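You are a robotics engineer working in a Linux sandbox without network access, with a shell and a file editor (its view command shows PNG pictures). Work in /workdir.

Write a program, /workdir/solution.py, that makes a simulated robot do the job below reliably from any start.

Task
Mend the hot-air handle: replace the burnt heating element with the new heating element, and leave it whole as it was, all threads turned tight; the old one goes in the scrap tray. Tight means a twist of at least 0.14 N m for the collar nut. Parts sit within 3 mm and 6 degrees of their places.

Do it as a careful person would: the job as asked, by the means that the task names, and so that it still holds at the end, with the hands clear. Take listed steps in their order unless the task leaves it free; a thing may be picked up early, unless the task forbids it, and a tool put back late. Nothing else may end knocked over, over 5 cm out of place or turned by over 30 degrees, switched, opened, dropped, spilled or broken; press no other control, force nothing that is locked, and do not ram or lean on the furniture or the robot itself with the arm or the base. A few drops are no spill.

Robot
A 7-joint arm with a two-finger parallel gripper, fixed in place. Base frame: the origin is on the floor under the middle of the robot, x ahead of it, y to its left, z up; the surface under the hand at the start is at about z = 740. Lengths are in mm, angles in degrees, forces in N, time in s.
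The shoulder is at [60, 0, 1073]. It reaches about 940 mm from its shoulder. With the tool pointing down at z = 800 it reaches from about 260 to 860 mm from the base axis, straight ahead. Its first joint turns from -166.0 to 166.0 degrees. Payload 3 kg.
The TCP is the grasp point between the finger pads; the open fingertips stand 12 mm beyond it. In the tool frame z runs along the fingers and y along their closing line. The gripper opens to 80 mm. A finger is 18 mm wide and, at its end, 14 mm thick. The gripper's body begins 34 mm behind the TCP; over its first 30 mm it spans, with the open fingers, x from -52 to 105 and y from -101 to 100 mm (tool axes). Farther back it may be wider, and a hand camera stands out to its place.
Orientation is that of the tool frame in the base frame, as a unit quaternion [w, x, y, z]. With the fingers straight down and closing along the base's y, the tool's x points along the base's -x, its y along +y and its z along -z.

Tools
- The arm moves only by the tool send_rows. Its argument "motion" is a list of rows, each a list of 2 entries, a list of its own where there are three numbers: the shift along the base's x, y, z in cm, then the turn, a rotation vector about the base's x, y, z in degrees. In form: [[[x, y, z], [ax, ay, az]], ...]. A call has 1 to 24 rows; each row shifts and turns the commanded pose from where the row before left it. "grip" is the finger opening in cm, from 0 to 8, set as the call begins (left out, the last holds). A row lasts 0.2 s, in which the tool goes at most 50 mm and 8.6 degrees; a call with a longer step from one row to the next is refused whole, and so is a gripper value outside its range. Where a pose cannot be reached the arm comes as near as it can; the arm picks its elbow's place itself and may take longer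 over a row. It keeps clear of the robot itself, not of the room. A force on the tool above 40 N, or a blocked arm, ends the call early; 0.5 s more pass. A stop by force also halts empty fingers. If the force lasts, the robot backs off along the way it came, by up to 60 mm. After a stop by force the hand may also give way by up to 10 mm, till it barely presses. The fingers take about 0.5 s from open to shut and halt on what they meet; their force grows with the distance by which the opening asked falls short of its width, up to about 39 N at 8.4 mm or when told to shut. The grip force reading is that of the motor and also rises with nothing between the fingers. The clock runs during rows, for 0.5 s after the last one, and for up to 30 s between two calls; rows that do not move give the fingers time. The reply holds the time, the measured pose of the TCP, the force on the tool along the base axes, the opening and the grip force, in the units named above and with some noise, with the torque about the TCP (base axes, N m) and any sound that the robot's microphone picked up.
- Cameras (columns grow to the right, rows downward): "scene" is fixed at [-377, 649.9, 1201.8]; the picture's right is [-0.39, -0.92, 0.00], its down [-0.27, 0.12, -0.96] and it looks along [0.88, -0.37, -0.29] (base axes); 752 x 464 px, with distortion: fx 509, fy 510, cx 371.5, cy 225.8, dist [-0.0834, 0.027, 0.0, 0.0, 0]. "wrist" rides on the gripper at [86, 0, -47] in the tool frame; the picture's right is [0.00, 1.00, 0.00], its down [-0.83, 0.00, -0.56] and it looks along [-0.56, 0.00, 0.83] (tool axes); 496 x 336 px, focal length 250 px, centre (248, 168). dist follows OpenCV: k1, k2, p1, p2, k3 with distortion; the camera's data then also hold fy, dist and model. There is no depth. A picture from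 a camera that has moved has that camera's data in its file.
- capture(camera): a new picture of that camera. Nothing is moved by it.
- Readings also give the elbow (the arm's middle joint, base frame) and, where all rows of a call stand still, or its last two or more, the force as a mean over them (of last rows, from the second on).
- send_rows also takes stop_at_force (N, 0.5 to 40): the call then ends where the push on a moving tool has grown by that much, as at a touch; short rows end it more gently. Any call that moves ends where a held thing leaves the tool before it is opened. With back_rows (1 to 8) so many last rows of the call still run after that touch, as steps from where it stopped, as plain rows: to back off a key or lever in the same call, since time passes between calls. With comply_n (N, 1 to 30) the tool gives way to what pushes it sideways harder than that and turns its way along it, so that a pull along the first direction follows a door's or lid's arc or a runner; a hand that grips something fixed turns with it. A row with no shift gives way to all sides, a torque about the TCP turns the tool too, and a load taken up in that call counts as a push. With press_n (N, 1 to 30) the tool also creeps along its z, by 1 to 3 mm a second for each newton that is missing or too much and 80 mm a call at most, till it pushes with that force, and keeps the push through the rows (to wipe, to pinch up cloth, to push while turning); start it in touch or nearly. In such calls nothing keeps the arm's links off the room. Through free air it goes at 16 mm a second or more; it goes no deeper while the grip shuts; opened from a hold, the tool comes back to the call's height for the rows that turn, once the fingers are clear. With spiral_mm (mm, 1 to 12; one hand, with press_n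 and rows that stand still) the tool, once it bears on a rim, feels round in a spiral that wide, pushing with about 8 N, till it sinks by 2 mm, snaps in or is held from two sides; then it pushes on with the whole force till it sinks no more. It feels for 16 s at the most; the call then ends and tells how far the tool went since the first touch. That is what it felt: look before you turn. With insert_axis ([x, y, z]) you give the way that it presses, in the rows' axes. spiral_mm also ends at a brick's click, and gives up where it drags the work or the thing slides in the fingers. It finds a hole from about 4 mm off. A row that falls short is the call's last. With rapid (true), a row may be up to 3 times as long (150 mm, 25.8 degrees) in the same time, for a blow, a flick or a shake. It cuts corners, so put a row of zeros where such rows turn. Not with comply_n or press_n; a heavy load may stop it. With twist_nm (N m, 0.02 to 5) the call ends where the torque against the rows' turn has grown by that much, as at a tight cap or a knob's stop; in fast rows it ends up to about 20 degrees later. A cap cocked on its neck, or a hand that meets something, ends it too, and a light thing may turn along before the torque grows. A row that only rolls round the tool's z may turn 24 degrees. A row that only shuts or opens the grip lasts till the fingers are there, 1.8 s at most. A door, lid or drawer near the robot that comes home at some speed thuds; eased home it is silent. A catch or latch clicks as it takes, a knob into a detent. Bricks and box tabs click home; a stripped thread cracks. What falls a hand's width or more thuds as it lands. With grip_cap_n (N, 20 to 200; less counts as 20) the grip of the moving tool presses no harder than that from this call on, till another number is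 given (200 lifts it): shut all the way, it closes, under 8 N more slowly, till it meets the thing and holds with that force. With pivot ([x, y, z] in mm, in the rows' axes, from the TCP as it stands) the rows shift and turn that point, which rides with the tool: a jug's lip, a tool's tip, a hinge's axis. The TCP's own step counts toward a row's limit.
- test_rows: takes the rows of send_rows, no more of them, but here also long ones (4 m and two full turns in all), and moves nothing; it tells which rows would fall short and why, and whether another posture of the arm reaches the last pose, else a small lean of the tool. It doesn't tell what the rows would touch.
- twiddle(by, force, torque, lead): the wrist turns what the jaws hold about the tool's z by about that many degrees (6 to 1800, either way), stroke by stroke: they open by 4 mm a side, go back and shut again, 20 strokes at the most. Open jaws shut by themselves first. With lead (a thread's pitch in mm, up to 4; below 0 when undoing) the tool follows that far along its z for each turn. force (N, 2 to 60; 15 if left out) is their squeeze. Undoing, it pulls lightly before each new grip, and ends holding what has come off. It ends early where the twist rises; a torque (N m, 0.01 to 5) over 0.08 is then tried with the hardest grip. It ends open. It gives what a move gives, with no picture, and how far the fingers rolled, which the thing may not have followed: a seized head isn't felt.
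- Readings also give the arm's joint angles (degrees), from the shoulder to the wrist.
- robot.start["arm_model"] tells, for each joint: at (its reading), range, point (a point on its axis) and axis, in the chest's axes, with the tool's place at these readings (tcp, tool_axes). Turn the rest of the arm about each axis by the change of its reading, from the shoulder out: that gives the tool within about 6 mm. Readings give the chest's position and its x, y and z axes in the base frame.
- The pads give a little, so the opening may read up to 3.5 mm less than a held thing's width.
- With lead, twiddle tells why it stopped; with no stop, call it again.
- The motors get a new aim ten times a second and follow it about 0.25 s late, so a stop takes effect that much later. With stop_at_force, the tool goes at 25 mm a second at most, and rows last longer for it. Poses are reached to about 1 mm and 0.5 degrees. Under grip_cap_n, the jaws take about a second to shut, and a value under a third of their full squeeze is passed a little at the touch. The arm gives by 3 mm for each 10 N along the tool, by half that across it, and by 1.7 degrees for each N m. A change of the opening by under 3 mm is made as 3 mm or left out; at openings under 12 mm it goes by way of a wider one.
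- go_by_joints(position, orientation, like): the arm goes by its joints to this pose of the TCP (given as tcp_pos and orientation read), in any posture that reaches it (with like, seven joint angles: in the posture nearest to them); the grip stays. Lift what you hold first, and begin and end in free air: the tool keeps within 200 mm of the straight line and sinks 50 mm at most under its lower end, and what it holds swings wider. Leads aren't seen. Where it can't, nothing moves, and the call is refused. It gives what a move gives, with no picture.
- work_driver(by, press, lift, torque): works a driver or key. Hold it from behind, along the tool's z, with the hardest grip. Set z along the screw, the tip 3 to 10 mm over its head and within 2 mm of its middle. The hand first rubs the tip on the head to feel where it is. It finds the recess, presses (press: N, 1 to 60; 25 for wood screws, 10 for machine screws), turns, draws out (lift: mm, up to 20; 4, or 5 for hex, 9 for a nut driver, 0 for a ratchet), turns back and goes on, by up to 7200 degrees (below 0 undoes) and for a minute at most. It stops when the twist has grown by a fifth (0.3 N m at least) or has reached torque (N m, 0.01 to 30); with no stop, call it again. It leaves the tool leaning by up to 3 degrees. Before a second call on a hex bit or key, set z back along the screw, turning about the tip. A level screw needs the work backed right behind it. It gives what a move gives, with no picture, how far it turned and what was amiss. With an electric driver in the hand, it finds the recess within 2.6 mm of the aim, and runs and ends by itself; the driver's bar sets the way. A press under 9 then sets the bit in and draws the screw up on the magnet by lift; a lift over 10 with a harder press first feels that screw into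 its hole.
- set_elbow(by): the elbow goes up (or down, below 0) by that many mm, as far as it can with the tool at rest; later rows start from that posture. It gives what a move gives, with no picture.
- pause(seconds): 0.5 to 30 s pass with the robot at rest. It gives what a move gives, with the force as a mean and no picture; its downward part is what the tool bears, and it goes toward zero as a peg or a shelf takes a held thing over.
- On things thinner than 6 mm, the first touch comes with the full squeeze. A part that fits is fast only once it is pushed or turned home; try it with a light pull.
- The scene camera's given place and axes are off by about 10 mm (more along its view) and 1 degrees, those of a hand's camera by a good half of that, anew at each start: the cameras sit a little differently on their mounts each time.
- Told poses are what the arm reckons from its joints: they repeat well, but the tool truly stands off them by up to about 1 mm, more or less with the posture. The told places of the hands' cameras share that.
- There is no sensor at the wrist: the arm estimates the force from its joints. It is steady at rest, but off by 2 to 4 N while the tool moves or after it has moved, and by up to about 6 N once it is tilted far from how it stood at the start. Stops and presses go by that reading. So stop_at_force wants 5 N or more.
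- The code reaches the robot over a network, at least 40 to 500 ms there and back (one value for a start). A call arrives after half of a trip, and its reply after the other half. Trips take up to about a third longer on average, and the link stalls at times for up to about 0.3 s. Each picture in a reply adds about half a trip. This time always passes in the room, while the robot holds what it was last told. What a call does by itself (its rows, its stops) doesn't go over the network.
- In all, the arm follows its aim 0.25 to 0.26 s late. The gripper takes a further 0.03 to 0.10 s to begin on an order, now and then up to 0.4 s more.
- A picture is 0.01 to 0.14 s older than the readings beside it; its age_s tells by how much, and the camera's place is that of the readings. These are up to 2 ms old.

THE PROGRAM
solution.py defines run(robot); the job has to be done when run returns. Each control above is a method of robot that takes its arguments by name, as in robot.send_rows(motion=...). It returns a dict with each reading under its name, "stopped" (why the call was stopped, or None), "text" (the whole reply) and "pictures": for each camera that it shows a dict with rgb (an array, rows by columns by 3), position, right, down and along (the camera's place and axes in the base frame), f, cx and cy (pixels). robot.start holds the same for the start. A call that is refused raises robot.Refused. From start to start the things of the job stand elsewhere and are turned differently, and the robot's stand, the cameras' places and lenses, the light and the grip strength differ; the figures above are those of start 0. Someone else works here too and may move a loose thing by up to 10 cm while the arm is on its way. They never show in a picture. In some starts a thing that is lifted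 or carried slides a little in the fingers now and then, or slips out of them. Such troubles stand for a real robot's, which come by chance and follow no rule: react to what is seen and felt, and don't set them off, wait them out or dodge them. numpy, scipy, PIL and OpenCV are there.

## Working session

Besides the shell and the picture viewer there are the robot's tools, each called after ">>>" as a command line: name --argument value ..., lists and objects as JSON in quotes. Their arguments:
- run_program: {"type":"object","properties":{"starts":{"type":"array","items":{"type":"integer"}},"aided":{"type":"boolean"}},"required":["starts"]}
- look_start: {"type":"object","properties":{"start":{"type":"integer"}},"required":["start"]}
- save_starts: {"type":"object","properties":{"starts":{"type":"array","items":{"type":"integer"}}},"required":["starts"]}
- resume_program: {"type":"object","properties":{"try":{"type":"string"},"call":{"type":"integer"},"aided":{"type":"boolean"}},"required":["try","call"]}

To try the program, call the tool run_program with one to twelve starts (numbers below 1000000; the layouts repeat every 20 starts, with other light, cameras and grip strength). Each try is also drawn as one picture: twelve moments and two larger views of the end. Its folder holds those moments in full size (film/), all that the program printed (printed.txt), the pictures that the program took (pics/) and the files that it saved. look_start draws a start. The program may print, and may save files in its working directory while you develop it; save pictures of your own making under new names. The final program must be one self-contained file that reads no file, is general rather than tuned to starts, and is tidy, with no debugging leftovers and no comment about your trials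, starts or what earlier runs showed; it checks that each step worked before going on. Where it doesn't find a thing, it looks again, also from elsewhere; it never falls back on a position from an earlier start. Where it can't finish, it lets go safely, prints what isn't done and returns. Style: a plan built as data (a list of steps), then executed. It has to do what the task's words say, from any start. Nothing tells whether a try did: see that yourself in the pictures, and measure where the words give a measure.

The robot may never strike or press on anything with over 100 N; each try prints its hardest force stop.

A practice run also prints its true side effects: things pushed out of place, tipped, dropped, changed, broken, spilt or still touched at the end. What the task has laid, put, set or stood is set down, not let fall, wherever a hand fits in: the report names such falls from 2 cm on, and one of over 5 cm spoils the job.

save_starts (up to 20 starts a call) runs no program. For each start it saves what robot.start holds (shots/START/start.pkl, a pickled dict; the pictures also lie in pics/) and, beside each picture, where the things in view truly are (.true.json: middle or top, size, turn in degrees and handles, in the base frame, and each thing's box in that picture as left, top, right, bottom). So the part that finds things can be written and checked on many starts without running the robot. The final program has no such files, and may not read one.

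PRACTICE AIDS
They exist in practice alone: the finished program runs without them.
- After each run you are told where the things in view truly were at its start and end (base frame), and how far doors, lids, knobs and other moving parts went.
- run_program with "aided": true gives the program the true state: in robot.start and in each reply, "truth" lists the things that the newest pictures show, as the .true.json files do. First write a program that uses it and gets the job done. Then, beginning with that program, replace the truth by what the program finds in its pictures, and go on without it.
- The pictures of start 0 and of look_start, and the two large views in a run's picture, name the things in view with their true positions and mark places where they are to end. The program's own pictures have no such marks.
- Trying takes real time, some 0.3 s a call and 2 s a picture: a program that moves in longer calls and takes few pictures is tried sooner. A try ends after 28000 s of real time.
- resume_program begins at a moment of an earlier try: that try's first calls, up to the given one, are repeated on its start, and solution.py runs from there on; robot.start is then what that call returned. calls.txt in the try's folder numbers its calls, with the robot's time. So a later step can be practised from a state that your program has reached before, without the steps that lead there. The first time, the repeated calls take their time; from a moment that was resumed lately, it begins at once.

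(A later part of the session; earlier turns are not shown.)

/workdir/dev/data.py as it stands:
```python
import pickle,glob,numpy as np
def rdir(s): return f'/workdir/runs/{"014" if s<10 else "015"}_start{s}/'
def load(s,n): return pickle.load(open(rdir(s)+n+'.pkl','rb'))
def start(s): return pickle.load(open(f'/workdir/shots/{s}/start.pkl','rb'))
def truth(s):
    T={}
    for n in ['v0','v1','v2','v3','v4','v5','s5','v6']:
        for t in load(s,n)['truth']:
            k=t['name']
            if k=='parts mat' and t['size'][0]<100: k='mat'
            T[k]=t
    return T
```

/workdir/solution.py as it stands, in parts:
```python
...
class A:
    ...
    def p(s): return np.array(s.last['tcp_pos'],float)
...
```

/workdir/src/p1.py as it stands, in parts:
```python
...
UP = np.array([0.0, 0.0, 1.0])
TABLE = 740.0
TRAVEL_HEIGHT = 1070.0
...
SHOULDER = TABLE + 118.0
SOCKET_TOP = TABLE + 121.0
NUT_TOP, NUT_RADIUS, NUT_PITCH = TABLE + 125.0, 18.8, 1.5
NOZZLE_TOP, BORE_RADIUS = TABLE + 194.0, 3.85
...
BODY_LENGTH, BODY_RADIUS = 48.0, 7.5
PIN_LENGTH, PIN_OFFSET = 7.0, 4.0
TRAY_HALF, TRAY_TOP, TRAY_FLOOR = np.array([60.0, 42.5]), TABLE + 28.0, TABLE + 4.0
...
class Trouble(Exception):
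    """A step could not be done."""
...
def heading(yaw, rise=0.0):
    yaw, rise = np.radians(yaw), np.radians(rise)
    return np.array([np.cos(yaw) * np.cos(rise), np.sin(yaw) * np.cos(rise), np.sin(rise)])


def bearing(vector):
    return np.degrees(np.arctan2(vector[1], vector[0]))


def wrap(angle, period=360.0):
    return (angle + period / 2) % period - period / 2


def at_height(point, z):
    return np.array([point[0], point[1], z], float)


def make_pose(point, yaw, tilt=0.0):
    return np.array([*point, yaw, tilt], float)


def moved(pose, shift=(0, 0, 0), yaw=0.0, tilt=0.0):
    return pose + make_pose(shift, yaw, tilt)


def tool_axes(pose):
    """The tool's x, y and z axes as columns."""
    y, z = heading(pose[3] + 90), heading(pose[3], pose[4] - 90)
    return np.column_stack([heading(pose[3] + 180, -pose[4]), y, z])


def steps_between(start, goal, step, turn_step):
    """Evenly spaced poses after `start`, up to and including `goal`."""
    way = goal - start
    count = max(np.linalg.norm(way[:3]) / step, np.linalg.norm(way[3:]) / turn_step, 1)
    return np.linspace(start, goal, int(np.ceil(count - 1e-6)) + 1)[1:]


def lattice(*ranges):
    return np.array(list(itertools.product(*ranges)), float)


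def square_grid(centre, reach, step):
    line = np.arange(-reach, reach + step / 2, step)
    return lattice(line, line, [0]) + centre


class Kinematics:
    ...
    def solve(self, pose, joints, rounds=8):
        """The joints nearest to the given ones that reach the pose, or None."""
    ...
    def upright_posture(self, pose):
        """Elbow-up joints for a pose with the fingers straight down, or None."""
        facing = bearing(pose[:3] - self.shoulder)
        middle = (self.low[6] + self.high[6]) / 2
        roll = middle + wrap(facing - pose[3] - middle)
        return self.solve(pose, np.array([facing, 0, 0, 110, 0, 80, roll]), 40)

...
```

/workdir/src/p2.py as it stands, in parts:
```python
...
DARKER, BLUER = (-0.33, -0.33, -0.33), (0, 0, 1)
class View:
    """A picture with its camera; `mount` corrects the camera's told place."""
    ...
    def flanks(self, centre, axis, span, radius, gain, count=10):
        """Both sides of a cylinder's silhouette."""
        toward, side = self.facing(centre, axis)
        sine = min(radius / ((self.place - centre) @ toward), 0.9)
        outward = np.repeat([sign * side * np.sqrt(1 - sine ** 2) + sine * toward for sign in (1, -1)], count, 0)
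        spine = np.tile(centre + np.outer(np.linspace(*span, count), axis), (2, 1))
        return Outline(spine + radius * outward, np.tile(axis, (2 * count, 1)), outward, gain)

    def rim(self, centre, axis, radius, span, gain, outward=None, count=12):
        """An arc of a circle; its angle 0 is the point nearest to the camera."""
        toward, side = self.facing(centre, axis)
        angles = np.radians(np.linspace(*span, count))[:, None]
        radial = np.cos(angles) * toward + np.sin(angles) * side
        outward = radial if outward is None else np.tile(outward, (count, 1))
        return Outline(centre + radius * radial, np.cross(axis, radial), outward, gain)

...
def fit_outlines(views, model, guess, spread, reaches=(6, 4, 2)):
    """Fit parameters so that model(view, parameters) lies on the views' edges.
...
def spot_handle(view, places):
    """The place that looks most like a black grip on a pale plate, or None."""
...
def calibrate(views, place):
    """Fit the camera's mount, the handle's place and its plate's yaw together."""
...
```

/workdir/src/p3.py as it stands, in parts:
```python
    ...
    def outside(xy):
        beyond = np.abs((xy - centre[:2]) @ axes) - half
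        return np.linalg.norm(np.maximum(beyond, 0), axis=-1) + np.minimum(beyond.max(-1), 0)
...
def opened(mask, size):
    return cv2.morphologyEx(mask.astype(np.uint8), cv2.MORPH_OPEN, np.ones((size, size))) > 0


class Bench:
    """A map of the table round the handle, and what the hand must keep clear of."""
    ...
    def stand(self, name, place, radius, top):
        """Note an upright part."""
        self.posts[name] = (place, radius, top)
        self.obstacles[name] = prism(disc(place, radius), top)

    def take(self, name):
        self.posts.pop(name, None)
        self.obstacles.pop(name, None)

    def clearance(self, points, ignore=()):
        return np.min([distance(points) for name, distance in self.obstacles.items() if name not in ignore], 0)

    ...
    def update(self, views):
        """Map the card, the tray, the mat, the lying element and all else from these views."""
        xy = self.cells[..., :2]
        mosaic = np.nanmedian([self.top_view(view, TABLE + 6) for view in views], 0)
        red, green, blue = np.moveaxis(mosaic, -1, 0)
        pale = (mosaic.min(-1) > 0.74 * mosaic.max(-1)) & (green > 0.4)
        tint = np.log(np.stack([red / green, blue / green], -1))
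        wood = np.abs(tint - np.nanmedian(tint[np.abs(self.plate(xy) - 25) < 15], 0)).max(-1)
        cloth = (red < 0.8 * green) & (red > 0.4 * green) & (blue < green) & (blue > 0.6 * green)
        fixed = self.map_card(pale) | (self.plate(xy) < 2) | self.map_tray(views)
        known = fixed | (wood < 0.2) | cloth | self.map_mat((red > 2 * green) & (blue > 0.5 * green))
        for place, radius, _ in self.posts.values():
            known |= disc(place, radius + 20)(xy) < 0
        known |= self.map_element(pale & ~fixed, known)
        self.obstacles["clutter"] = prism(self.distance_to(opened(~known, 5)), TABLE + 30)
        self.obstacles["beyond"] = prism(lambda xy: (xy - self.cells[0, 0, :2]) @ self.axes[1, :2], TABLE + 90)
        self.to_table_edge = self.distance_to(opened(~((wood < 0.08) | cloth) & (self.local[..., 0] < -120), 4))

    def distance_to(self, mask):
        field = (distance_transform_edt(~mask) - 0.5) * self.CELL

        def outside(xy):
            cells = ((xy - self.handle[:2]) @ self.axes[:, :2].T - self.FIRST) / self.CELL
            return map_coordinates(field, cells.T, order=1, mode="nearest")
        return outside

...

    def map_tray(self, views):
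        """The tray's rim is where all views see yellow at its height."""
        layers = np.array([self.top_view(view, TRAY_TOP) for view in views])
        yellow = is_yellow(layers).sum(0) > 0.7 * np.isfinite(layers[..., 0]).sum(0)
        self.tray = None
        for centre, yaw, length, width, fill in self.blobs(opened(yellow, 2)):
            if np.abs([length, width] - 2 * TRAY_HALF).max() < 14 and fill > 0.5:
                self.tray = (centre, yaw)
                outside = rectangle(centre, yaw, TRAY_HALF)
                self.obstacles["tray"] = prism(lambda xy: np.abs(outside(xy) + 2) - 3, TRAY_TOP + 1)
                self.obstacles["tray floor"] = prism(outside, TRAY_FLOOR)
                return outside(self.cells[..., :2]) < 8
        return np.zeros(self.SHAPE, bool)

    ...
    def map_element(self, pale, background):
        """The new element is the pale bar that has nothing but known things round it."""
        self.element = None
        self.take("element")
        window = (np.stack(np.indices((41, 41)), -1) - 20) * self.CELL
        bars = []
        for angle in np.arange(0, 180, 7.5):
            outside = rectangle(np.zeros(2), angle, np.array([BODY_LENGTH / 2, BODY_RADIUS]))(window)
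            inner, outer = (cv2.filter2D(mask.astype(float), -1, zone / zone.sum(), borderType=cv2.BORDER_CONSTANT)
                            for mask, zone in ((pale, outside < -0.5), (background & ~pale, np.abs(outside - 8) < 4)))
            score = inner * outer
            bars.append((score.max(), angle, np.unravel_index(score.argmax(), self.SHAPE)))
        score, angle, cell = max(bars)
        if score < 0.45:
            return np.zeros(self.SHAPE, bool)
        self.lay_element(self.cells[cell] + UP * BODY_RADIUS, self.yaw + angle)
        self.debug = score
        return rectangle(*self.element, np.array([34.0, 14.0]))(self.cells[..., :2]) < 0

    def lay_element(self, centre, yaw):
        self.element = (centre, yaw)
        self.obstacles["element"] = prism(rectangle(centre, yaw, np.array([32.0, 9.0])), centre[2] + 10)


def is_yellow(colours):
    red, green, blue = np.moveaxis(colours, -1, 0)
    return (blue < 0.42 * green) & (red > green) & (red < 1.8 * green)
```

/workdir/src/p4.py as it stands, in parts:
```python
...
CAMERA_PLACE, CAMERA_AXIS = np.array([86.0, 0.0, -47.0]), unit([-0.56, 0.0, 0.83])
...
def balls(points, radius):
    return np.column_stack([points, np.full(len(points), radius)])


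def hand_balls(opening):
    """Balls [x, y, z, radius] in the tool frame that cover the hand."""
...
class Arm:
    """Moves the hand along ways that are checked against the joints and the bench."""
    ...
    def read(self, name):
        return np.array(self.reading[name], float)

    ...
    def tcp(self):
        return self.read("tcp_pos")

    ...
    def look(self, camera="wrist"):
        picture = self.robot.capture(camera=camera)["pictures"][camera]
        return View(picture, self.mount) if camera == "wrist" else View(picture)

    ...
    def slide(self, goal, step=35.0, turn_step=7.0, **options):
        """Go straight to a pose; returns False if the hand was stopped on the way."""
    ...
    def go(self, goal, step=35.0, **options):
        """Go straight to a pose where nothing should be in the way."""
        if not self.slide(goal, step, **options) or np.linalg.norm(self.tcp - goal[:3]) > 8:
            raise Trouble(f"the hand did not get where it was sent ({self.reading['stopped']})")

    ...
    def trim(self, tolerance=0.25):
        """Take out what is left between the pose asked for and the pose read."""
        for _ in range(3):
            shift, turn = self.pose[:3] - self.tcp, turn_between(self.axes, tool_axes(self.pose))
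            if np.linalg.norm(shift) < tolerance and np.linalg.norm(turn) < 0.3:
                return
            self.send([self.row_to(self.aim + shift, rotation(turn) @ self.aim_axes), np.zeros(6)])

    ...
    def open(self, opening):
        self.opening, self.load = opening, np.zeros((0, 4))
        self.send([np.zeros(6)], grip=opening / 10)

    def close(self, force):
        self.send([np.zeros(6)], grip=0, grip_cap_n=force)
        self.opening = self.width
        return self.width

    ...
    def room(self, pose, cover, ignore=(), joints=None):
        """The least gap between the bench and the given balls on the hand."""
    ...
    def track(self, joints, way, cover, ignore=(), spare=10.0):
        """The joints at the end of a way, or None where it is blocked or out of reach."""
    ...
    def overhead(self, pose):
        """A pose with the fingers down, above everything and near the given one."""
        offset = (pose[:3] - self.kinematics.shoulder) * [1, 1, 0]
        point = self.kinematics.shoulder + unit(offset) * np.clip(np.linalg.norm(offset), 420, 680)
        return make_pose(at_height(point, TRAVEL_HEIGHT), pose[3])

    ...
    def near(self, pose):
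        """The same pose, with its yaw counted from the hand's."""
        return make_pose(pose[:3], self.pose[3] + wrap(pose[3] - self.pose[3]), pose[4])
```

View /workdir/dev/m0.png

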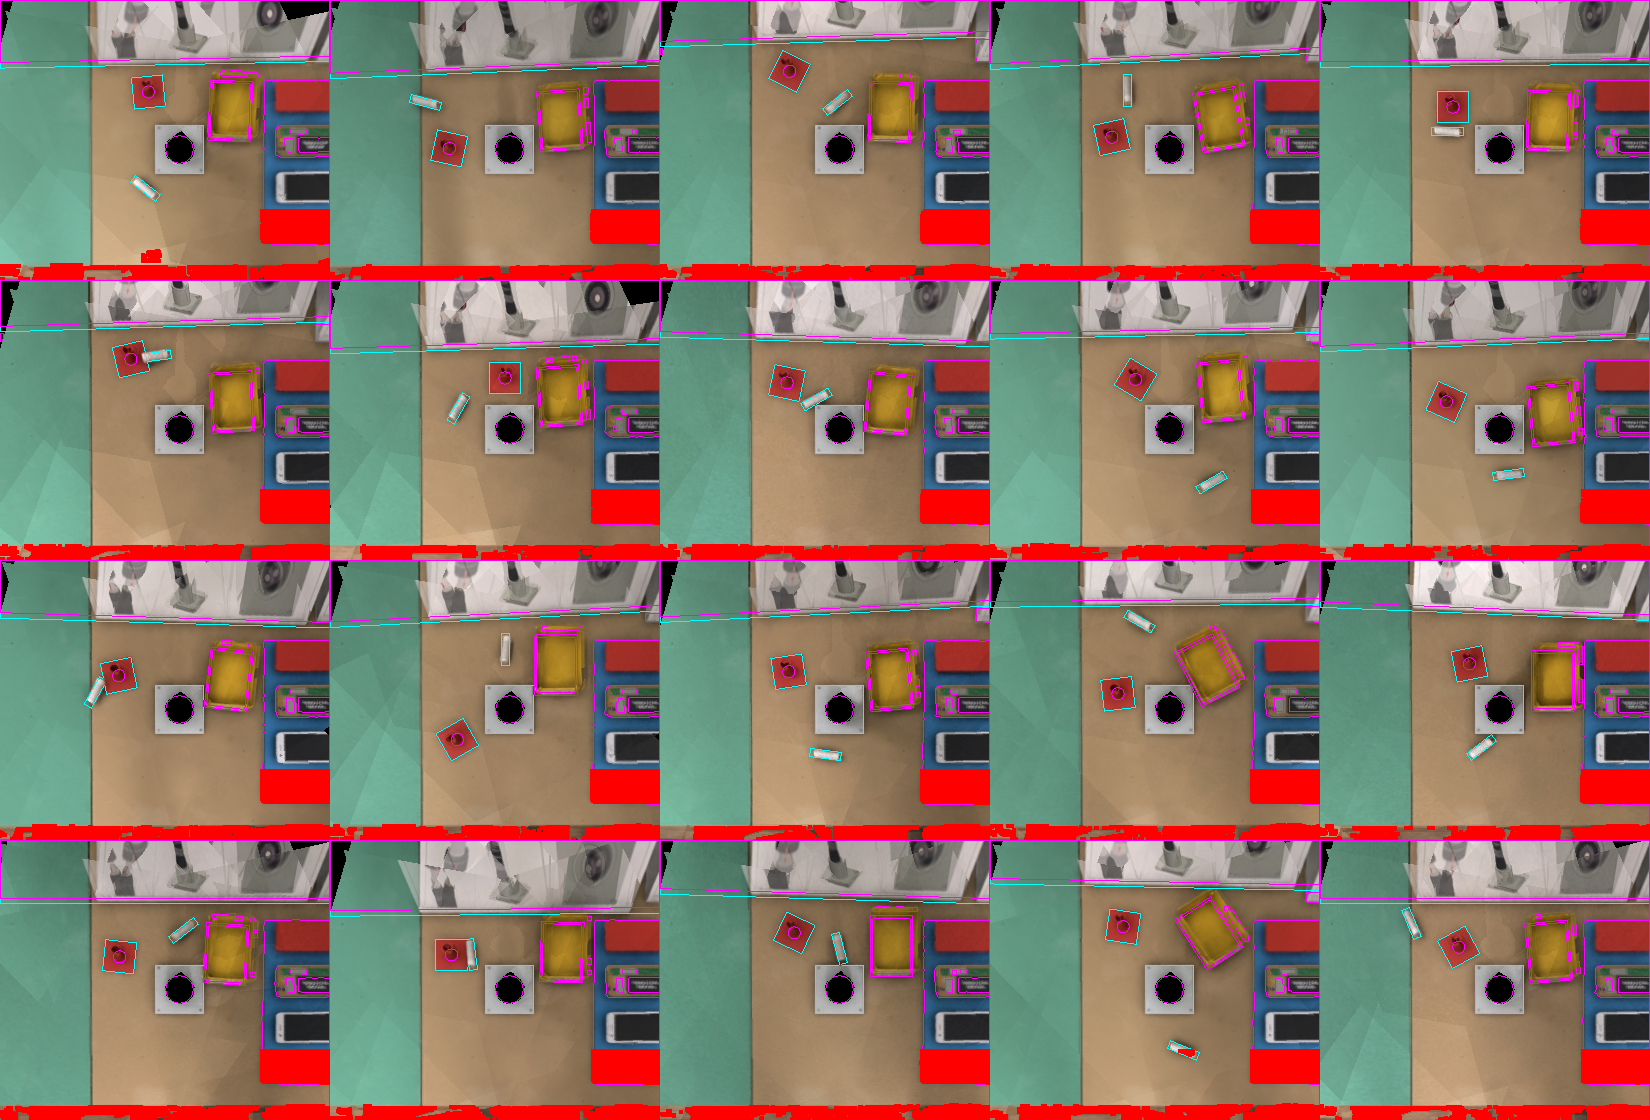

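```bash
cd /workdir/src && python - <<'E'
s=open('p3.py').read()
s=s.replace('''        self.to_table_edge = self.distance_to(opened(~((wood < 0.08) | cloth) & (self.local[..., 0] < -120), 4))
''','''        self.surfaces = [self.distance_to(opened(~surface, 2)) for surface in (wood < 0.1, cloth)]

    def free_spots(self, radius):
        """Places with this much bare, level table round them."""
        spots = self.cells[5::10, 5::10].reshape(-1, 3)
        bare = np.max([surface(spots[:, :2]) for surface in self.surfaces], 0)
        inside = np.abs(self.local[5::10, 5::10].reshape(-1, 2) - self.local.mean((0, 1))) < np.multiply(self.SHAPE, self.CELL / 2) - radius
        return spots[inside.all(1) & (bare > radius) & (self.clearance(spots + UP) > radius)]
''')
s=s.replace("return outside(self.cells[..., :2]) < 8","return outside(self.cells[..., :2]) < np.where(is_yellow(mosaic), 30, 8)")
s=s.replace("def map_tray(self, views):","def map_tray(self, views, mosaic):").replace("self.map_tray(views)","self.map_tray(views, mosaic)")
s=s.replace("        self.debug = score\n","")
open('p3.py','w').write(s)
s=open('p2.py').read()
s+='''def element_outlines(view, centre, axis, gain):
    """The silhouette of the element's body."""
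    outlines = [view.flanks(centre, axis, (-21, 21), BODY_RADIUS, gain, 14)]
    for end in (axis, -axis):
        face = centre + end * BODY_LENGTH / 2
        span = (120, 240) if (view.place - face) @ end > 0 else (-60, 60)
        outlines.append(view.rim(face, axis, BODY_RADIUS - 0.5, span, gain, end, 8))
    return outlines


def fit_lying_element(views, centre, yaw):
    """The middle of the element's body, its axis and the share of its outline found."""
    values, share = fit_outlines(views, lambda view, x: element_outlines(view, x[:3], heading(*x[3:]), BLUER),
                                 [*centre, yaw, 0], np.array([6, 6, 1.5, 6, 2]), (12, 7, 4, 2))
    return values[:3], heading(*values[3:]), share


'''
open('p2.py','w').write(s)
E
cat > p5.py <<'E'
# ---------------------------------------------------------------- the job

# Views of the bench: ahead of the handle, to its left, height, and yaw, as seen from the robot.
SURVEY = [(-110, 0, 1070, 0), (-40, 120, 1050, -55), (-40, -120, 1050, 55),
          (0, 0, 975, 70), (0, 0, 975, 0), (0, 0, 975, -70)]

# Parts that stand on the handle: the heights of foot, grip and top there, the
# width at the grip, the widest radius, and how far up the part is free.
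Part = namedtuple("Part", "name foot grip top width radius free_after")
BARREL = Part("barrel", SHOULDER, TABLE + 164, NOZZLE_TOP, 22.0, 19.5, 70)
SLEEVE = Part("sleeve", SHOULDER, TABLE + 155, TABLE + 172, 18.0, 9.5, 65)
OLD_ELEMENT = Part("old element", SOCKET_TOP - PIN_LENGTH, TABLE + 155, TABLE + 169, 15.0, 8.0, 20)

GENTLE, FIRM = 20, 30
NUT_TILT, NUT_OPENING = 60.0, 55.0
PICK_TILT = -45.0


def first(candidates, trouble):
    for candidate in candidates:
        return candidate
    raise Trouble(trouble)


def fingertip_drop(tilt):
    """How far below the TCP the fingers end."""
    return 12 * np.cos(np.radians(tilt)) + 9 * abs(np.sin(np.radians(tilt)))


class Job:
    """The steps of the repair, and what has been found out so far."""

    def __init__(self, robot):
        self.robot, self.arm = robot, Arm(robot)
        self.base = at_height(self.arm.kinematics.shoulder, TABLE)
        self.bench = None
        self.taken_at, self.parked_at = {}, {}

    # ---- looking

    def searching_views(self):
        for camera in ("scene", "wrist"):
            yield View(self.robot.start["pictures"][camera])
        for facing in (0, 45, 90, 135, -45, -90, -135):
            self.arm.travel(make_pose(at_height(self.base + 430 * heading(facing), TRAVEL_HEIGHT + 80), facing))
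            yield self.arm.look()
            yield self.arm.look("scene")

    def survey_view(self, handle, ahead, left, height, yaw):
        facing = bearing(handle - self.base)
        point = at_height(handle + ahead * heading(facing) + left * heading(facing + 90), height)
        self.arm.travel(make_pose(point, facing + yaw))
        return self.arm.look()

    def find_handle(self):
        places = square_grid(self.base, 860, 6)
        places = places[np.abs(np.linalg.norm(places - self.base, axis=1) - 590) < 270]
        for view in self.searching_views():
            place = spot_handle(view, places)
            if place is not None:
                views = [self.survey_view(place, *SURVEY[0])]
                place = spot_handle(views[0], square_grid(place, 120, 3))
            if place is None:
                continue
            views += [self.survey_view(place, *where) for where in SURVEY[1:]]
            mount, handle, yaw, share = calibrate(views, place)
            if share > 0.6:
                facing = bearing(handle - self.base)
                self.arm.mount = mount
                self.arm.bench = self.bench = Bench(handle, facing + wrap(yaw - facing, 90))
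                self.bench.stand("stack", handle, 12, NOZZLE_TOP)
                return self.bench.update(views)
        raise Trouble("the handle was not found")

    def survey(self):
        self.bench.update([self.survey_view(self.bench.handle, *where) for where in SURVEY])

    def usable(self, pose, opening, ignore=(), spare=0.0):
        """Whether the hand fits at a pose and can come down to it."""
        cover = hand_balls(opening)
        if self.arm.room(pose, cover, ignore) < spare:
            return False
        above = moved(pose, UP * 40)
        entry = self.arm.entry(above, cover)
        return entry is not None and self.arm.track(entry[2], [above, pose], cover, ignore, 0) is not None

    def look_at(self, points, yaw, leeway, ignore, tilt=0):
        """A close picture of some points, taken as nearly as may be toward the given heading."""
        middle, cover = np.mean(points, 0), hand_balls(self.arm.opening)
        options = lattice([120, 160, 210, 270], range(-leeway, leeway + 1, 15), [-20, 0, 20, 35])
        for distance, twist, lean in sorted(options, key=lambda o: o[0] + 0.7 * abs(o[1]) + abs(o[2] - tilt)):
            pose = make_pose(middle, yaw + twist, lean)
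            axes = tool_axes(pose)
            pose[:3] -= axes @ (CAMERA_PLACE + CAMERA_AXIS * distance)
            rays = np.linspace(points, np.tile(pose[:3] + axes @ CAMERA_PLACE, (len(points), 1)), 40)[2:].reshape(-1, 3)
            if (self.arm.room(pose, cover) > 12 and self.bench.clearance(rays, ignore).min() > 0
                    and self.arm.entry(pose, cover)):
                self.arm.travel(pose)
                return self.arm.look()
        return None

    # ---- holding

    def grip(self, width, force, what):
        found = self.arm.close(force)
        if abs(found - width) > 2.5:
            self.arm.open(width + 16)
            raise Trouble(f"{what} was not between the fingers")

    def check_hold(self, width, what):
        if abs(self.arm.width - width) > 2.5:
            raise Trouble(f"{what} has slipped out of the fingers")

    def come_down(self, pose, opening):
        """Bring the open fingers down round something."""
        self.arm.travel(moved(pose, UP * 40))
        self.arm.open(opening)
        if not self.arm.slide(self.arm.near(pose), 5, stop_at_force=10):
            self.arm.rise(40)
            raise Trouble("the fingers met something on their way down")
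        self.arm.trim()

    def touch_down(self, pose, doubt):
        """Lower what is held until it bears; `pose` is where that should be."""
        arm = self.arm
        pose = arm.near(pose)
        if arm.slide(moved(pose, UP * doubt), 5, stop_at_force=8):
            return not arm.slide(moved(pose, -UP * (doubt + 3)), 0.7, stop_at_force=5)
        return True

    # ---- the collar nut

    def nut_pose(self, swing, height):
        facing = bearing(self.bench.handle - self.base)
        return make_pose(at_height(self.bench.handle, height), facing + swing, NUT_TILT)

    def nut_standoff(self, swing):
        pose = self.nut_pose(swing, NUT_TOP + 15)
        return moved(pose, -70 * tool_axes(pose)[:, 2])

    def nut_sweep(self):
        """The widest swing of the hand round the nut that the arm and the bench allow."""
        cover = hand_balls(NUT_OPENING)
        for low, high in ((20, 120), (30, 110), (45, 100), (-110, -30)):
            middle = (low + high) / 2
            way = [self.nut_standoff(middle)] + [self.nut_pose(swing, NUT_TOP - 5) for swing in (middle, low, high)]
            entry = self.arm.entry(way[0], cover)
            if entry and self.arm.track(entry[2], way, cover, ("grip", "stack"), 0) is not None:
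                return low, high
        raise Trouble("there is no room to turn the collar nut")

    def reach_nut(self, swing, height):
        self.arm.travel(self.nut_standoff(swing))
        self.arm.open(NUT_OPENING)
        if not self.arm.slide(self.arm.near(self.nut_pose(swing, height)), 5, stop_at_force=12):
            self.leave_nut()
            raise Trouble("the fingers met something on their way to the nut")

    def leave_nut(self):
        self.arm.open(NUT_OPENING)
        self.arm.go(moved(self.arm.pose, 20 * UP - 70 * tool_axes(self.arm.pose)[:, 2]), 15)

    def unscrew_nut(self):
        arm, (low, high) = self.arm, self.nut_sweep()
        height = NUT_TOP - 5.5
        self.reach_nut((low + high) / 2, height)
        for _ in range(2000 // (high - low)):
            arm.go(arm.near(self.nut_pose(low, height)))
            arm.trim()
            self.grip(2 * NUT_RADIUS - 0.5, FIRM, "the collar nut")
            rise = NUT_PITCH * (high - low) / 360
            arm.slide(moved(arm.pose, UP * rise, high - low))
            height = min(height + rise, NUT_TOP)
            before = arm.tcp[2]
            arm.slide(moved(arm.pose, UP * 3.5))
            free = arm.tcp[2] - before > 2
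            print("pull", round(arm.tcp[2] - before, 1), arm.reading["ft_force"])
            arm.slide(moved(arm.pose, -UP * 3.5))
            if free:
                return self.leave_nut()
            arm.open(NUT_OPENING)
        self.leave_nut()
        raise Trouble("the collar nut does not come loose")

    # ---- barrel, sleeve and old element

    def take_off(self, part, top_below):
        """Lift a part off the handle from above."""
        arm, bench = self.arm, self.bench
        poses = (make_pose(at_height(bench.handle, part.grip), bench.yaw + twist) for twist in (0, 30, -30, 60, -60))
        pose = first((p for p in poses if self.usable(p, part.width + 20, ("stack",))), f"the {part.name} is out of reach")
        self.come_down(pose, part.width + 20)
        self.grip(part.width, GENTLE, f"the {part.name}")
        self.taken_at[part.name] = make_pose(arm.tcp, pose[3])
        arm.look()
        if not arm.slide(moved(arm.pose, UP * 12), 2, stop_at_force=30):
            arm.open(part.width + 20)
            raise Trouble(f"the {part.name} does not come off")
        arm.rise(part.free_after, 10)
        bench.stand("stack", bench.handle, 10, top_below)
        self.carry(part)
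        self.check_hold(part.width, f"the {part.name}")
        arm.look()

    def carry(self, part):
        self.arm.load = balls(lattice([0], [0], np.linspace(0, part.grip - part.foot - 4, 5)), part.radius)

    def park(self, part):
        """Stand the held part on a free spot, away from the new element."""
        arm, bench = self.arm, self.bench
        height = TABLE + part.grip - part.foot
        liked = bench.handle + np.array([-140, -90]) @ bench.axes

        def cost(spot):
            crowding = max(0, 190 - np.linalg.norm(spot - bench.element[0])) if bench.element else 0
            return np.linalg.norm(spot - liked) + 4 * crowding + 3 * max(0, 380 - np.linalg.norm(spot - self.base))

        poses = (make_pose(at_height(spot, height), bench.yaw + twist)
                 for spot in sorted(bench.free_spots(35), key=cost) for twist in (0, 90, -90))
        pose = first((p for p in poses if self.usable(p, part.width + 20, spare=20) or
                      self.arm.room(p, hand_balls(part.width + 20)) > 1e9), f"there is no place for the {part.name}")
        arm.travel(moved(pose, UP * 40))
        self.check_hold(part.width, f"the {part.name}")
        arm.look()
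        if not self.touch_down(pose, 4):
            raise Trouble(f"the {part.name} found no table under it")
        print("touch", arm.tcp - pose[:3], arm.reading["ft_force"])
        self.parked_at[part.name] = make_pose(arm.tcp, pose[3])
        arm.open(part.width + 20)
        arm.look()
        arm.rise(50)
        bench.stand(part.name, at_height(arm.tcp, TABLE), part.radius, TABLE + part.top - part.foot)
        arm.look()

    def scrap_old_element(self):
        """Lean the old element on the tray's floor, and let it lie down there."""
        arm, bench, part = self.arm, self.bench, OLD_ELEMENT
        if bench.tray is None:
            self.survey()
        if bench.tray is None:
            raise Trouble("the scrap tray was not found")
        centre, yaw = bench.tray

        def poses():
            for tilt, twist, ahead, left in sorted(lattice([-40, -30, -20], range(0, 360, 30), [-20, 0, 20], [-12, 0, 12]),
                                                   key=lambda o: o[0] + abs(wrap(o[1], 180)) / 4 + abs(o[2]) / 4 + abs(o[3]) / 2):
                middle = at_height(centre + ahead * heading(yaw) + left * heading(yaw + 90), TRAY_FLOOR)
                pose = make_pose(middle - 27 * heading(yaw + twist) + UP * 1.5, yaw + twist, tilt)
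                lying = np.linspace(pose[:3], middle + 27 * heading(yaw + twist), 5) + UP * 10
                if bench.clearance(lying, ("tray floor",)).min() > 11:
                    yield moved(pose, -(part.grip - part.foot) * tool_axes(pose)[:, 2])

        pose = first((p for p in poses() if self.usable(p, part.width + 10, spare=3)), "the scrap tray is out of reach")
        arm.travel(moved(pose, UP * 45))
        self.check_hold(part.width, "the old element")
        arm.look()
        self.touch_down(pose, 4)
        print("touch", arm.tcp - pose[:3], arm.reading["ft_force"], pose)
        arm.open(part.width + 10)
        arm.rise(60)
        arm.look()

    # ---- the new element

    def measure_element(self):
        """The lying element's middle and axis, from two close pictures."""
        centre, yaw = self.bench.element
        ends = np.array([centre + k * 24 * heading(yaw) for k in (-1, 0, 1)]) + 4 * UP
        views = [self.look_at(ends, self.bench.yaw, 180, ("element",))]
        if views[0] is None:
            raise Trouble("the new element cannot be seen from near by")
        facing = self.arm.pose[3]
        for side in sorted((75, -75), key=lambda side: abs(wrap(facing + side - self.bench.yaw))):
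            view = self.look_at(ends, facing + side, 30, ("element",))
            if view is not None:
                views.append(view)
                break
        centre, axis, share = fit_lying_element(views, centre, yaw)
        print("element", centre, bearing(axis), axis[2], share, len(views))
        self.bench.lay_element(centre, bearing(axis))
        return views, centre, axis

    def pick_pose(self, centre, pin_yaw):
        """The leaning grip from which the element can be turned upright."""
        return make_pose(at_height(centre + heading(pin_yaw), TABLE + fingertip_drop(PICK_TILT) + 1.3), pin_yaw + 180, PICK_TILT)

    def any_grips(self, centre, yaw):
        """Grips for the lying element, the plainest first: pose, opening, and where along it."""
        options = lattice([0, 15, -15, 28, -28], [0, 15, -15, 30, -30, 45, -45], [0, 8, -8, 15, -15], [0, 180], [0, 3.5])
        for skew, tilt, along, flip, lift in sorted(options, key=lambda o: abs(o[0]) + abs(o[1]) / 3 + abs(o[2]) / 2 + 4 * o[4]):
            opening = (2 * BODY_RADIUS + 24 * abs(np.sin(np.radians(skew)))) / np.cos(np.radians(skew)) + 8
            height = TABLE + fingertip_drop(tilt) + 1.5 + lift
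            pose = make_pose(at_height(centre + along * heading(yaw), height), yaw + skew + flip, tilt)
            aligned = at_height(pose[:3], centre[2] + 3) + np.outer(np.linspace(-28, 28, 7) - along, heading(yaw + skew))
            if skew == 0 or self.bench.clearance(aligned, ("element", "mat")).min() > BODY_RADIUS:
                yield pose, opening, along, skew

    def relay_element(self, centre, axis):
        """Lay the element where the leaning grip has room."""
        arm, bench, pin_yaw = self.arm, self.bench, bearing(axis)
        grip, opening, along, skew = first((g for g in self.any_grips(centre, pin_yaw) if self.usable(g[0], g[1], ("element",), 0.4)),
                                           "there is no room to grip the new element")
        liked = bench.handle + np.array([-110, 130]) @ bench.axes

        def layings():
            for spot in sorted(bench.free_spots(45), key=lambda s: np.linalg.norm(s - liked) + abs(np.linalg.norm(s - self.base) - 540)):
                for twist in (-90, 90, -60, 60, -120, 120, 180, -30, 30, 0):
                    new_yaw = bearing(spot - self.base) + twist
                    pose = make_pose(at_height(spot + along * heading(new_yaw), grip[2] - centre[2] + TABLE + BODY_RADIUS),
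                                     grip[3] - skew - pin_yaw + new_yaw, grip[4])
                    pick = self.pick_pose(spot, new_yaw)
                    if (self.bench.clearance(pick[:3] + hand_balls(24)[:, :3] @ tool_axes(pick).T, ("element",)).min() > 25
                            and self.usable(pick, 24, ("element",)) and self.usable(pose, 24, ("element",))):
                        yield pose, spot, new_yaw

        pose, spot, new_yaw = first(layings(), "there is no free place to lay the new element")
        print("grip", grip, opening, along, skew, "lay", pose)
        self.come_down(grip, opening)
        self.grip(2 * BODY_RADIUS, GENTLE, "the new element")
        arm.look()
        bench.take("element")
        arm.rise(40, 8)
        arm.load = balls([[0, 0, 0]], 36)
        arm.travel(moved(pose, UP * 40))
        self.check_hold(2 * BODY_RADIUS, "the new element")
        arm.look()
        self.touch_down(pose, 2)
        print("touch", arm.tcp - pose[:3], arm.reading["ft_force"])
        arm.open(24)
        arm.rise(45)
        bench.lay_element(spot + UP * BODY_RADIUS, new_yaw)


PLAN = [
    ("find the handle and map the bench", Job.find_handle),
    ("unscrew the collar nut", Job.unscrew_nut),
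    ("lift off the barrel with the nut", Job.take_off, BARREL, SLEEVE.top),
    ("stand the barrel aside", Job.park, BARREL),
    ("lift off the sleeve", Job.take_off, SLEEVE, OLD_ELEMENT.top),
    ("stand the sleeve aside", Job.park, SLEEVE),
    ("pull out the burnt element", Job.take_off, OLD_ELEMENT, SOCKET_TOP),
    ("lay the burnt element in the scrap tray", Job.scrap_old_element),
]


def run(robot):
    warnings.simplefilter("ignore", RuntimeWarning)
    job = Job(robot)
    for index, (title, step, *arguments) in enumerate(PLAN):
        try:
            step(job, *arguments)
        except Trouble as trouble:
            print(f"Stopped: {trouble}. Not done: " + "; ".join(left[0] for left in PLAN[index:]) + ".")
            return
E
cd /workdir/dev && cat > harness.py <<'E'


# ======== dev harness
import pickle, os, sys, time, traceback, builtins
np.set_printoptions(precision=1, suppress=True, linewidth=200)
class Rec:
    def __init__(s, robot, replay=None):
        s.r = robot; s.calls = []; s.replay = replay or []
        s.start = s.replay[0][2] if s.replay else robot.start
        s.calls.append(('start', {}, s.start)); s.Refused = robot.Refused; s.log = open('log.txt', 'w')
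    def __getattr__(s, name):
        def f(**k):
            n = len(s.calls)
            if n < len(s.replay):
                assert s.replay[n][0] == name, (n, name, s.replay[n][0])
                r = s.replay[n][2]
            else:
                try: r = getattr(s.r, name)(**k)
                except s.Refused as e:
                    s.log.write(f'{n} {name} REFUSED {e}\n'); raise
            s.calls.append((name, k, r))
            fr = sys._getframe(1); st = []
            while fr and len(st) < 6:
                if fr.f_code.co_name not in ('run', '_run', '<module>', 'send', 'follow'): st.append(fr.f_code.co_name)
                else:
                    if fr.f_code.co_name in ('run', '_run'): break
                fr = fr.f_back
            kk = {a: b for a, b in k.items() if a not in ('motion', 'position', 'orientation', 'like')}
            if name == 'capture':
                tr = [(t['name'][:12], t['centre'], t['yaw'], t.get('tilt')) for t in r.get('truth') or [] if any(w in t['name'] for w in ('element', 'nut', 'barrel', 'sleeve'))]
                s.log.write(f"{n} PIC {'<'.join(st)} {tr}\n")
            else:
                s.log.write(f"{n} t{r['t']} {'<'.join(st)} {kk} p{r['tcp_pos']} F{r['ft_force']} Tz{r['ft_torque'][2]} w{r['gripper_width']} q{np.int32(r['joint angles'])} {r['stopped'] or ''} {r.get('heard') or ''}\n")
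            s.log.flush(); return r
        return f
_run = run
def run(robot):
    replay = pickle.load(open(REPLAY[0] + '/calls.pkl', 'rb'))[:REPLAY[1] + 1] if REPLAY else None
    rec = Rec(robot, replay)
    def pr(*a):
        rec.log.write('## ' + ' '.join(str(x) for x in a) + '\n')
        if a and str(a[0]).startswith(SHOW): builtins.print(*a)
    globals()['print'] = pr
    try: _run(rec)
    except Exception: builtins.print(traceback.format_exc()[-900:])
    finally:
        if hasattr(robot, 'send_rows'): pickle.dump(rec.calls, open('calls.pkl', 'wb'))
REPLAY = None
SHOW = ('Stopped', 'Retry')
E
cat > build.sh <<'E'
#!/bin/bash
# build.sh [extra.py]: solution.py = sources + harness + extra
cd /workdir; cat src/p1.py src/p2.py src/p3.py src/p4.py src/p5.py dev/harness.py $1 > solution.py; python -m py_compile solution.py
E
chmod +x build.sh
cat > fake.py <<'E'
"""kinematic stand-in for planning tests"""
import sys,pickle; sys.path.insert(0,'/workdir/dev')
from data import *
exec(''.join(open(f'/workdir/src/p{i}.py').read() for i in (1,2,3,4,5)))
warnings.simplefilter('ignore'); np.set_printoptions(precision=0,suppress=True,linewidth=200)
import time
class R: pass
def job_for(s):
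    r=R(); r.start=start(s); j=Job(r)
    V=[View(load(s,'v%d'%i)['pic'],CAL[s][:6]) for i in range(6)]; H=at_height(CAL[s][6:8],TABLE); f=bearing(H-j.base)
    j.bench=j.arm.bench=Bench(H,f+wrap(CAL[s][8]-f,90)); j.bench.stand('stack',H,12,NOZZLE_TOP); j.bench.update(V)
    a=j.arm; a.moves=[]
    def nop(*x,**k): return True
    def travel(p): a.pose=p.copy(); a.moves.append(p); a.reading=dict(a.reading,tcp_pos=p[:3])
    a.travel=travel; a.slide=lambda p,*x,**k:(travel(p),True)[1]; a.go=lambda p,*x,**k:travel(p); a.trim=a.look=a.open=nop; j.grip=j.check_hold=nop
    j.touch_down=lambda p,d:(travel(p),True)[1]
    return j
CAL=pickle.load(open('/workdir/dev/cal.pkl','rb'))
if __name__=='__main__':
  out=[]
  import builtins
  def print(*a): out.append(a)
  for s in map(int,sys.argv[1:] or range(20)):
    t=time.time(); j=job_for(s); b=j.bench; o=[s,round(np.linalg.norm(b.handle-j.base))]; L=lambda p:np.r_[(p[:3]-b.handle)@b.axes.T,wrap(p[3]-b.yaw),p[4]]
    try:
        o.append(j.nut_sweep())
        j.take_off(BARREL,912); j.park(BARREL); o+=['B',L(j.parked_at['barrel'])]
        j.take_off(SLEEVE,909); j.park(SLEEVE); o+=['S',L(j.parked_at['sleeve'])]
        j.take_off(OLD_ELEMENT,861); j.scrap_old_element(); o+=['T',L(out[-1][3])]
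        e=truth(s)['new heating element']; c=np.array(e['centre'],float); c[2]=max(c[2],747.5); j.relay_element(c,heading(e['yaw']+90)); g=out[-2]; o+=['G',L(g[1]),round(g[2]),g[3],g[4],'lay',L(g[6])]
    except Trouble as e: o.append(e)
    builtins.print(*o,round(time.time()-t,1))
E
python fake.py
```

```text
0 502 (20, 120) B [-110. -110.    0.    0.] S [-190.  230.    0.    0.] T [  77. -102.   28.  -40.] G [-66.  81.  50. -45.] 23 15.0 0.0 lay [-36. 224. -22. -45.] 1.5
1 533 (20, 120) B [-130.  -90.    0.    0.] S [-190.   30.   90.    0.] T [  58. -101.    4.  -40.] G [ 90. 154.  48.  15.] 38 8.0 -28.0 lay [-128.  102.  102.   15.] 1.1
2 600 (20, 120) B [-150.  -90.    0.    0.] S [-90.  50.   0.   0.] T [  75. -102.   -2.  -40.] G [ 96.   2. 134.   0.] 23 -8.0 0.0 lay [-115.  136.  -48.    0.] 1.0
3 534 (20, 120) B [-130.  -90.    0.    0.] S [-190.   30.   90.    0.] T [ 59. -99.   9. -40.] G [113.  84.   3.   0.] 23 0.0 0.0 lay [-90. 110.  99.   0.] 0.9
4 691 (30, 110) B [-150.  -90.    0.    0.] S [-170.   70.    0.    0.] T [  57.  -97. -122.  -40.] G [ 36. 115. -68.  15.] 38 15.0 28.0 lay [-159.  220.  136.   15.] 1.9
5 580 (20, 120) B [-150.  -90.    0.    0.] S [-90.  50.   0.   0.] T [  54. -105.    4.  -40.] there is no free place to lay the new element 21.4
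6 477 (20, 120) B [-90. -90.   0.   0.] S [-150.  130.    0.    0.] T [  66. -100.    4.  -40.] G [ 38. 105. 151. -45.] 23 -8.0 0.0 lay [-34. 237. 124. -45.] 1.0
7 660 (20, 120) B [-150.  -90.    0.    0.] S [-130.   70.    0.    0.] T [ 52. -97. -35. -40.] G [ 53.  59. 101. -30.] 30 -15.0 -15.0 lay [-179.  122.  126.  -30.] 1.2
8 455 (20, 120) B [-130.  110.    0.    0.] S [-190.  230.   90.    0.] T [  76. -102.    6.  -40.] G [-106.  -81.  -62.  -15.] 23 0.0 0.0 lay [-70. 230. -11. -15.] 1.3
9 627 (20, 120) B [-190. -110.   90.    0.] S [-190.  130.    0.    0.] T [  30. -103. -144.  -40.] G [-90. -31.  78.  15.] 30 -15.0 -15.0 lay [ -98.  139. -144.   15.] 0.8
10 556 (20, 120) B [-150.  -90.    0.    0.] S [-150.   70.    0.    0.] T [ 59. -99.  -7. -40.] there is no free place to lay the new element 17.9
11 600 (20, 120) B [-150.  -90.    0.    0.] S [-130.   70.    0.    0.] T [ 88. -93.   0. -40.] G [121.   7.  -7. -15.] 23 0.0 0.0 lay [-190.  110.  -73.  -15.] 1.0
12 563 (20, 120) B [-170. -110.   90.    0.] S [-150.  230.    0.    0.] T [  58. -100.    5.  -40.] G [-89.  36.  82. -45.] 23 -15.0 0.0 lay [-83. 117. 150. -45.] 1.0
13 674 (20, 120) B [-150.  -90.    0.    0.] S [-90.  50.   0.   0.] T [  61.  -84. -123.  -40.] there is no room to grip the new element 1.8
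14 627 (20, 120) B [-190. -110.   90.    0.] S [-150.  230.    0.    0.] T [  56. -107.  -30.  -40.] G [-80.  40. -53.   0.] 23 -8.0 0.0 lay [-153.  103.   66.    0.] 0.9
15 496 (20, 120) B [-110.  -90.    0.    0.] S [-130.   70.    0.    0.] T [ 70. -93.  -4. -40.] G [112.  -4. -37.   0.] 30 0.0 15.0 lay [-110.  130.   93.    0.] 0.8
16 501 (20, 120) B [-110.  -50.    0.    0.] S [-170.   70.   90.    0.] T [  68. -105.   -2.  -30.] there is no room to grip the new element 1.2
17 675 (20, 120) B [-130.  -90.    0.    0.] S [-190.  -10.   90.    0.] T [  74. -104.    0.  -20.] G [  84.    1. -168.    0.] 23 0.0 0.0 lay [-170.   90.  123.    0.] 1.1
18 612 (20, 120) B [ 10. 110. -90.   0.] S [-190.  130.    0.    0.] T [ 112.  -79. -117.  -40.] G [-122.  -29.   69.    0.] 23 0.0 0.0 lay [-150.   90.  -60.    0.] 0.8
19 611 (20, 120) B [-130.  -90.    0.    0.] S [-190.  -10.   90.    0.] T [ 69. -99.   6. -30.] G [125. 171.  27.   0.] 23 0.0 0.0 lay [-110.  130.  121.    0.] 0.8
```

```bash
cd /workdir/dev && cat > f2.py <<'E'
from fake import *
np.set_printoptions(precision=1)
for s in (13,16):
    j=job_for(s); b=j.bench; T=truth(s); e=T['new heating element']; c=np.array(e['centre'],float); c[2]=747.5
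    print(s,(c-b.handle)@b.axes.T,wrap(e['yaw']+90-b.yaw),'mat',(np.array(T['mat']['centre'])-b.handle)@b.axes.T,T['mat']['yaw']-b.yaw, 'el map',(b.element[0]-b.handle)@b.axes.T)
    L=[]
    for g in j.any_grips(c,e['yaw']+90):
        hb=hand_balls(g[1]); P=g[0][:3]+hb[:,:3]@tool_axes(g[0]).T
        d={k:(f(P)-hb[:,3]).min() for k,f in b.obstacles.items() if k!='element'}; k=min(d,key=d.get)
        L.append((round(d[k],1),k,g[2],g[3],wrap(g[0][3]-b.yaw),g[0][4],g[0][2],g))
    L.sort(key=lambda x:-x[0])
    for l in L[:8]: print('  ',*l[:-1],j.arm.entry(moved(l[-1][0],UP*40),hand_balls(30)) is not None)
    print(len(L),sum(l[0]>0.4 for l in L),[(l[2:6]) for l in L if l[0]>0.4 and l[5]<-20][:5])
E
python f2.py
```

```text
13 [171.4  54.7] -122.1238822752882 mat [ 33.7 103.7] -83.1238822752882 el map [176.  60.]
   10.3 card 0.0 -28.0 -150.1238822752882 -30.0 759.8923048454133 False
   8.9 card -8.0 -28.0 -150.1238822752882 -45.0 759.8492424049175 False
   8.6 card 0.0 -28.0 -150.1238822752882 -30.0 756.3923048454133 False
   7.5 plate -8.0 -28.0 29.876117724711804 45.0 759.8492424049175 False
   7.1 card -8.0 -28.0 29.876117724711804 45.0 756.3492424049175 False
   7.1 card -8.0 -28.0 -150.1238822752882 -45.0 756.3492424049175 False
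   6.6 card -8.0 -28.0 29.876117724711804 30.0 759.8923048454133 False
   6.6 card -8.0 -28.0 -150.1238822752882 -30.0 759.8923048454133 False
700 34 [(np.float64(0.0), np.float64(-28.0), np.float64(-150.1238822752882), np.float64(-30.0)), (np.float64(-8.0), np.float64(-28.0), np.float64(-150.1238822752882), np.float64(-45.0)), (np.float64(0.0), np.float64(-28.0), np.float64(-150.1238822752882), np.float64(-30.0)), (np.float64(-8.0), np.float64(-28.0), np.float64(-150.1238822752882), np.float64(-45.0)), (np.float64(-8.0), np.float64(-28.0), np.float64(-150.1238822752882), np.float64(-30.0))]
16 [66.  78.1] -175.84862862283336 mat [ 70.9 119.1] -87.84862862283336 el map [70. 76.]
   0.0 mat 15.0 0.0 4.151371377166697 -15.0 758.9204813213915 True
   0.0 mat 15.0 0.0 4.151371377166697 -30.0 759.8923048454133 True
   0.0 mat 8.0 15.0 -160.84862862283336 0.0 757.0 False
   0.0 mat 8.0 15.0 19.151371377166697 0.0 757.0 False
   0.0 mat 15.0 15.0 -160.84862862283336 0.0 757.0 False
   0.0 mat 15.0 15.0 19.151371377166697 0.0 757.0 True
   0.0 mat 8.0 15.0 19.151371377166697 -15.0 758.9204813213915 True
   0.0 mat 15.0 15.0 19.151371377166697 -15.0 758.9204813213915 True
700 0 []
```

```bash
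cd /workdir/dev && cat > f3.py <<'E'
from fake import *
np.set_printoptions(precision=0)
j=job_for(13); b=j.bench; K=j.arm.kinematics; e=truth(13)['new heating element']; c=np.array(e['centre'],float); c[2]=747.5
print(bearing(c-j.base)-b.yaw)
for tilt,yaw in ((-30,-150),(-45,-150),(-45,-137),(-38,-150)):
  g=make_pose(at_height(c,757),b.yaw+yaw,tilt); ab=moved(g,UP*40)
  top=j.arm.overhead(ab); q=K.upright_posture(top); print(tilt,yaw,q)
  for p in list(steps_between(top,ab,40,7))+[g]:
    q=K.solve(p,q)
    if q is None: print('fail at',p); break
    print('  ',p,q,round(j.arm.room(p,hand_balls(38),('element',),q),1),round(j.arm.room(p,hand_balls(38),('element',)),1))
E
python f3.py
```

```text
18.17004768507104
-30 -150 [  63.   24.    0.   86.   -0.   70. -192.]
   [ 374.  625. 1040. -105.   -3.] [  63.   26.    0.   87.    1.   63. -192.] 92.5 92.5
   [ 383.  642. 1009. -105.   -7.] [  63.   30.    0.   87.    1.   56. -193.] 66.1 66.1
   [ 392.  659.  979. -105.  -10.] [  62.   33.    1.   87.    2.   50. -194.] 52.9 52.9
   [ 401.  677.  949. -105.  -13.] [  62.   38.    1.   86.    3.   44. -194.] 42.2 42.2
   [ 409.  694.  918. -105.  -17.] [  61.   43.    2.   83.    4.   38. -195.] 23.7 23.7
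   [ 418.  711.  888. -105.  -20.] [  61.   48.    3.   80.    5.   33. -196.] 29.6 29.6
   [ 427.  728.  858. -105.  -23.] [  60.   54.    3.   75.    5.   28. -197.] 1.1 28.0
   [ 435.  746.  827. -105.  -27.] [  60.   61.    4.   69.    6.   25. -198.] -39.1 34.6
   [ 444.  763.  797. -105.  -30.] [  60.   69.    5.   60.    6.   22. -200.] -79.1 28.7
   [ 444.  763.  757. -105.  -30.] [  60.   75.    6.   54.    6.   22. -200.] -83.7 1.1
-45 -150 [  63.   24.    0.   86.   -0.   70. -192.]
   [ 374.  625. 1040. -105.   -5.] [  63.   25.    0.   89.    1.   61. -193.] 92.3 92.3
   [ 383.  642. 1009. -105.  -10.] [  62.   28.    1.   91.    2.   51. -194.] 66.0 66.0
   [ 392.  659.  979. -105.  -15.] [  62.   31.    1.   92.    4.   42. -195.] 53.6 53.6
   [ 401.  677.  949. -105.  -20.] [  61.   35.    2.   92.    5.   33. -197.] 34.5 34.5
   [ 409.  694.  918. -105.  -25.] [  60.   40.    4.   91.    7.   25. -199.] 17.6 17.6
   [ 418.  711.  888. -105.  -30.] [  58.   46.    6.   88.    8.   17. -201.] 15.2 15.2
   [ 427.  728.  858. -105.  -35.] [  57.   53.    9.   83.    9.   10. -204.] -21.3 5.2
   [ 435.  746.  827. -105.  -40.] [  55.   61.   12.   77.   10.    4. -207.] -55.3 12.9
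   [ 444.  763.  797. -105.  -45.] [  53.   70.   17.   68.    7.    0. -209.] -66.7 17.1
   [ 444.  763.  757. -105.  -45.] [  53.   77.   18.   62.    5.   -0. -209.] -75.7 1.2
-45 -137 [  63.   24.    0.   86.   -0.   70. -205.]
   [ 374.  625. 1040.  -92.   -5.] [  62.   26.    1.   89.    2.   61. -206.] 92.0 92.0
   [ 383.  642. 1009.  -92.  -10.] [  61.   28.    1.   90.    5.   52. -208.] 64.4 64.4
fail at [392. 659. 979. -92. -15.]
-38 -150 [  63.   24.    0.   86.   -0.   70. -192.]
   [ 374.  625. 1040. -105.   -4.] [  63.   26.    0.   88.    1.   62. -192.] 92.4 92.4
   [ 383.  642. 1009. -105.   -8.] [  62.   29.    1.   89.    2.   54. -193.] 66.0 66.0
   [ 392.  659.  979. -105.  -13.] [  62.   32.    1.   90.    3.   46. -194.] 53.2 53.2
   [ 401.  677.  949. -105.  -17.] [  61.   36.    2.   89.    4.   38. -195.] 38.1 38.1
   [ 409.  694.  918. -105.  -21.] [  61.   41.    3.   87.    5.   31. -197.] 20.0 20.0
   [ 418.  711.  888. -105.  -25.] [  60.   47.    4.   85.    6.   24. -199.] 21.2 21.2
   [ 427.  728.  858. -105.  -30.] [  59.   53.    6.   80.    7.   18. -200.] -12.5 15.7
   [ 435.  746.  827. -105.  -34.] [  58.   60.    8.   74.    8.   13. -203.] -55.5 22.5
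   [ 444.  763.  797. -105.  -38.] [  57.   69.   10.   65.    8.   10. -205.] -77.3 29.3
   [ 444.  763.  757. -105.  -38.] [  57.   75.   10.   60.    8.    9. -205.] -77.7 1.0
```

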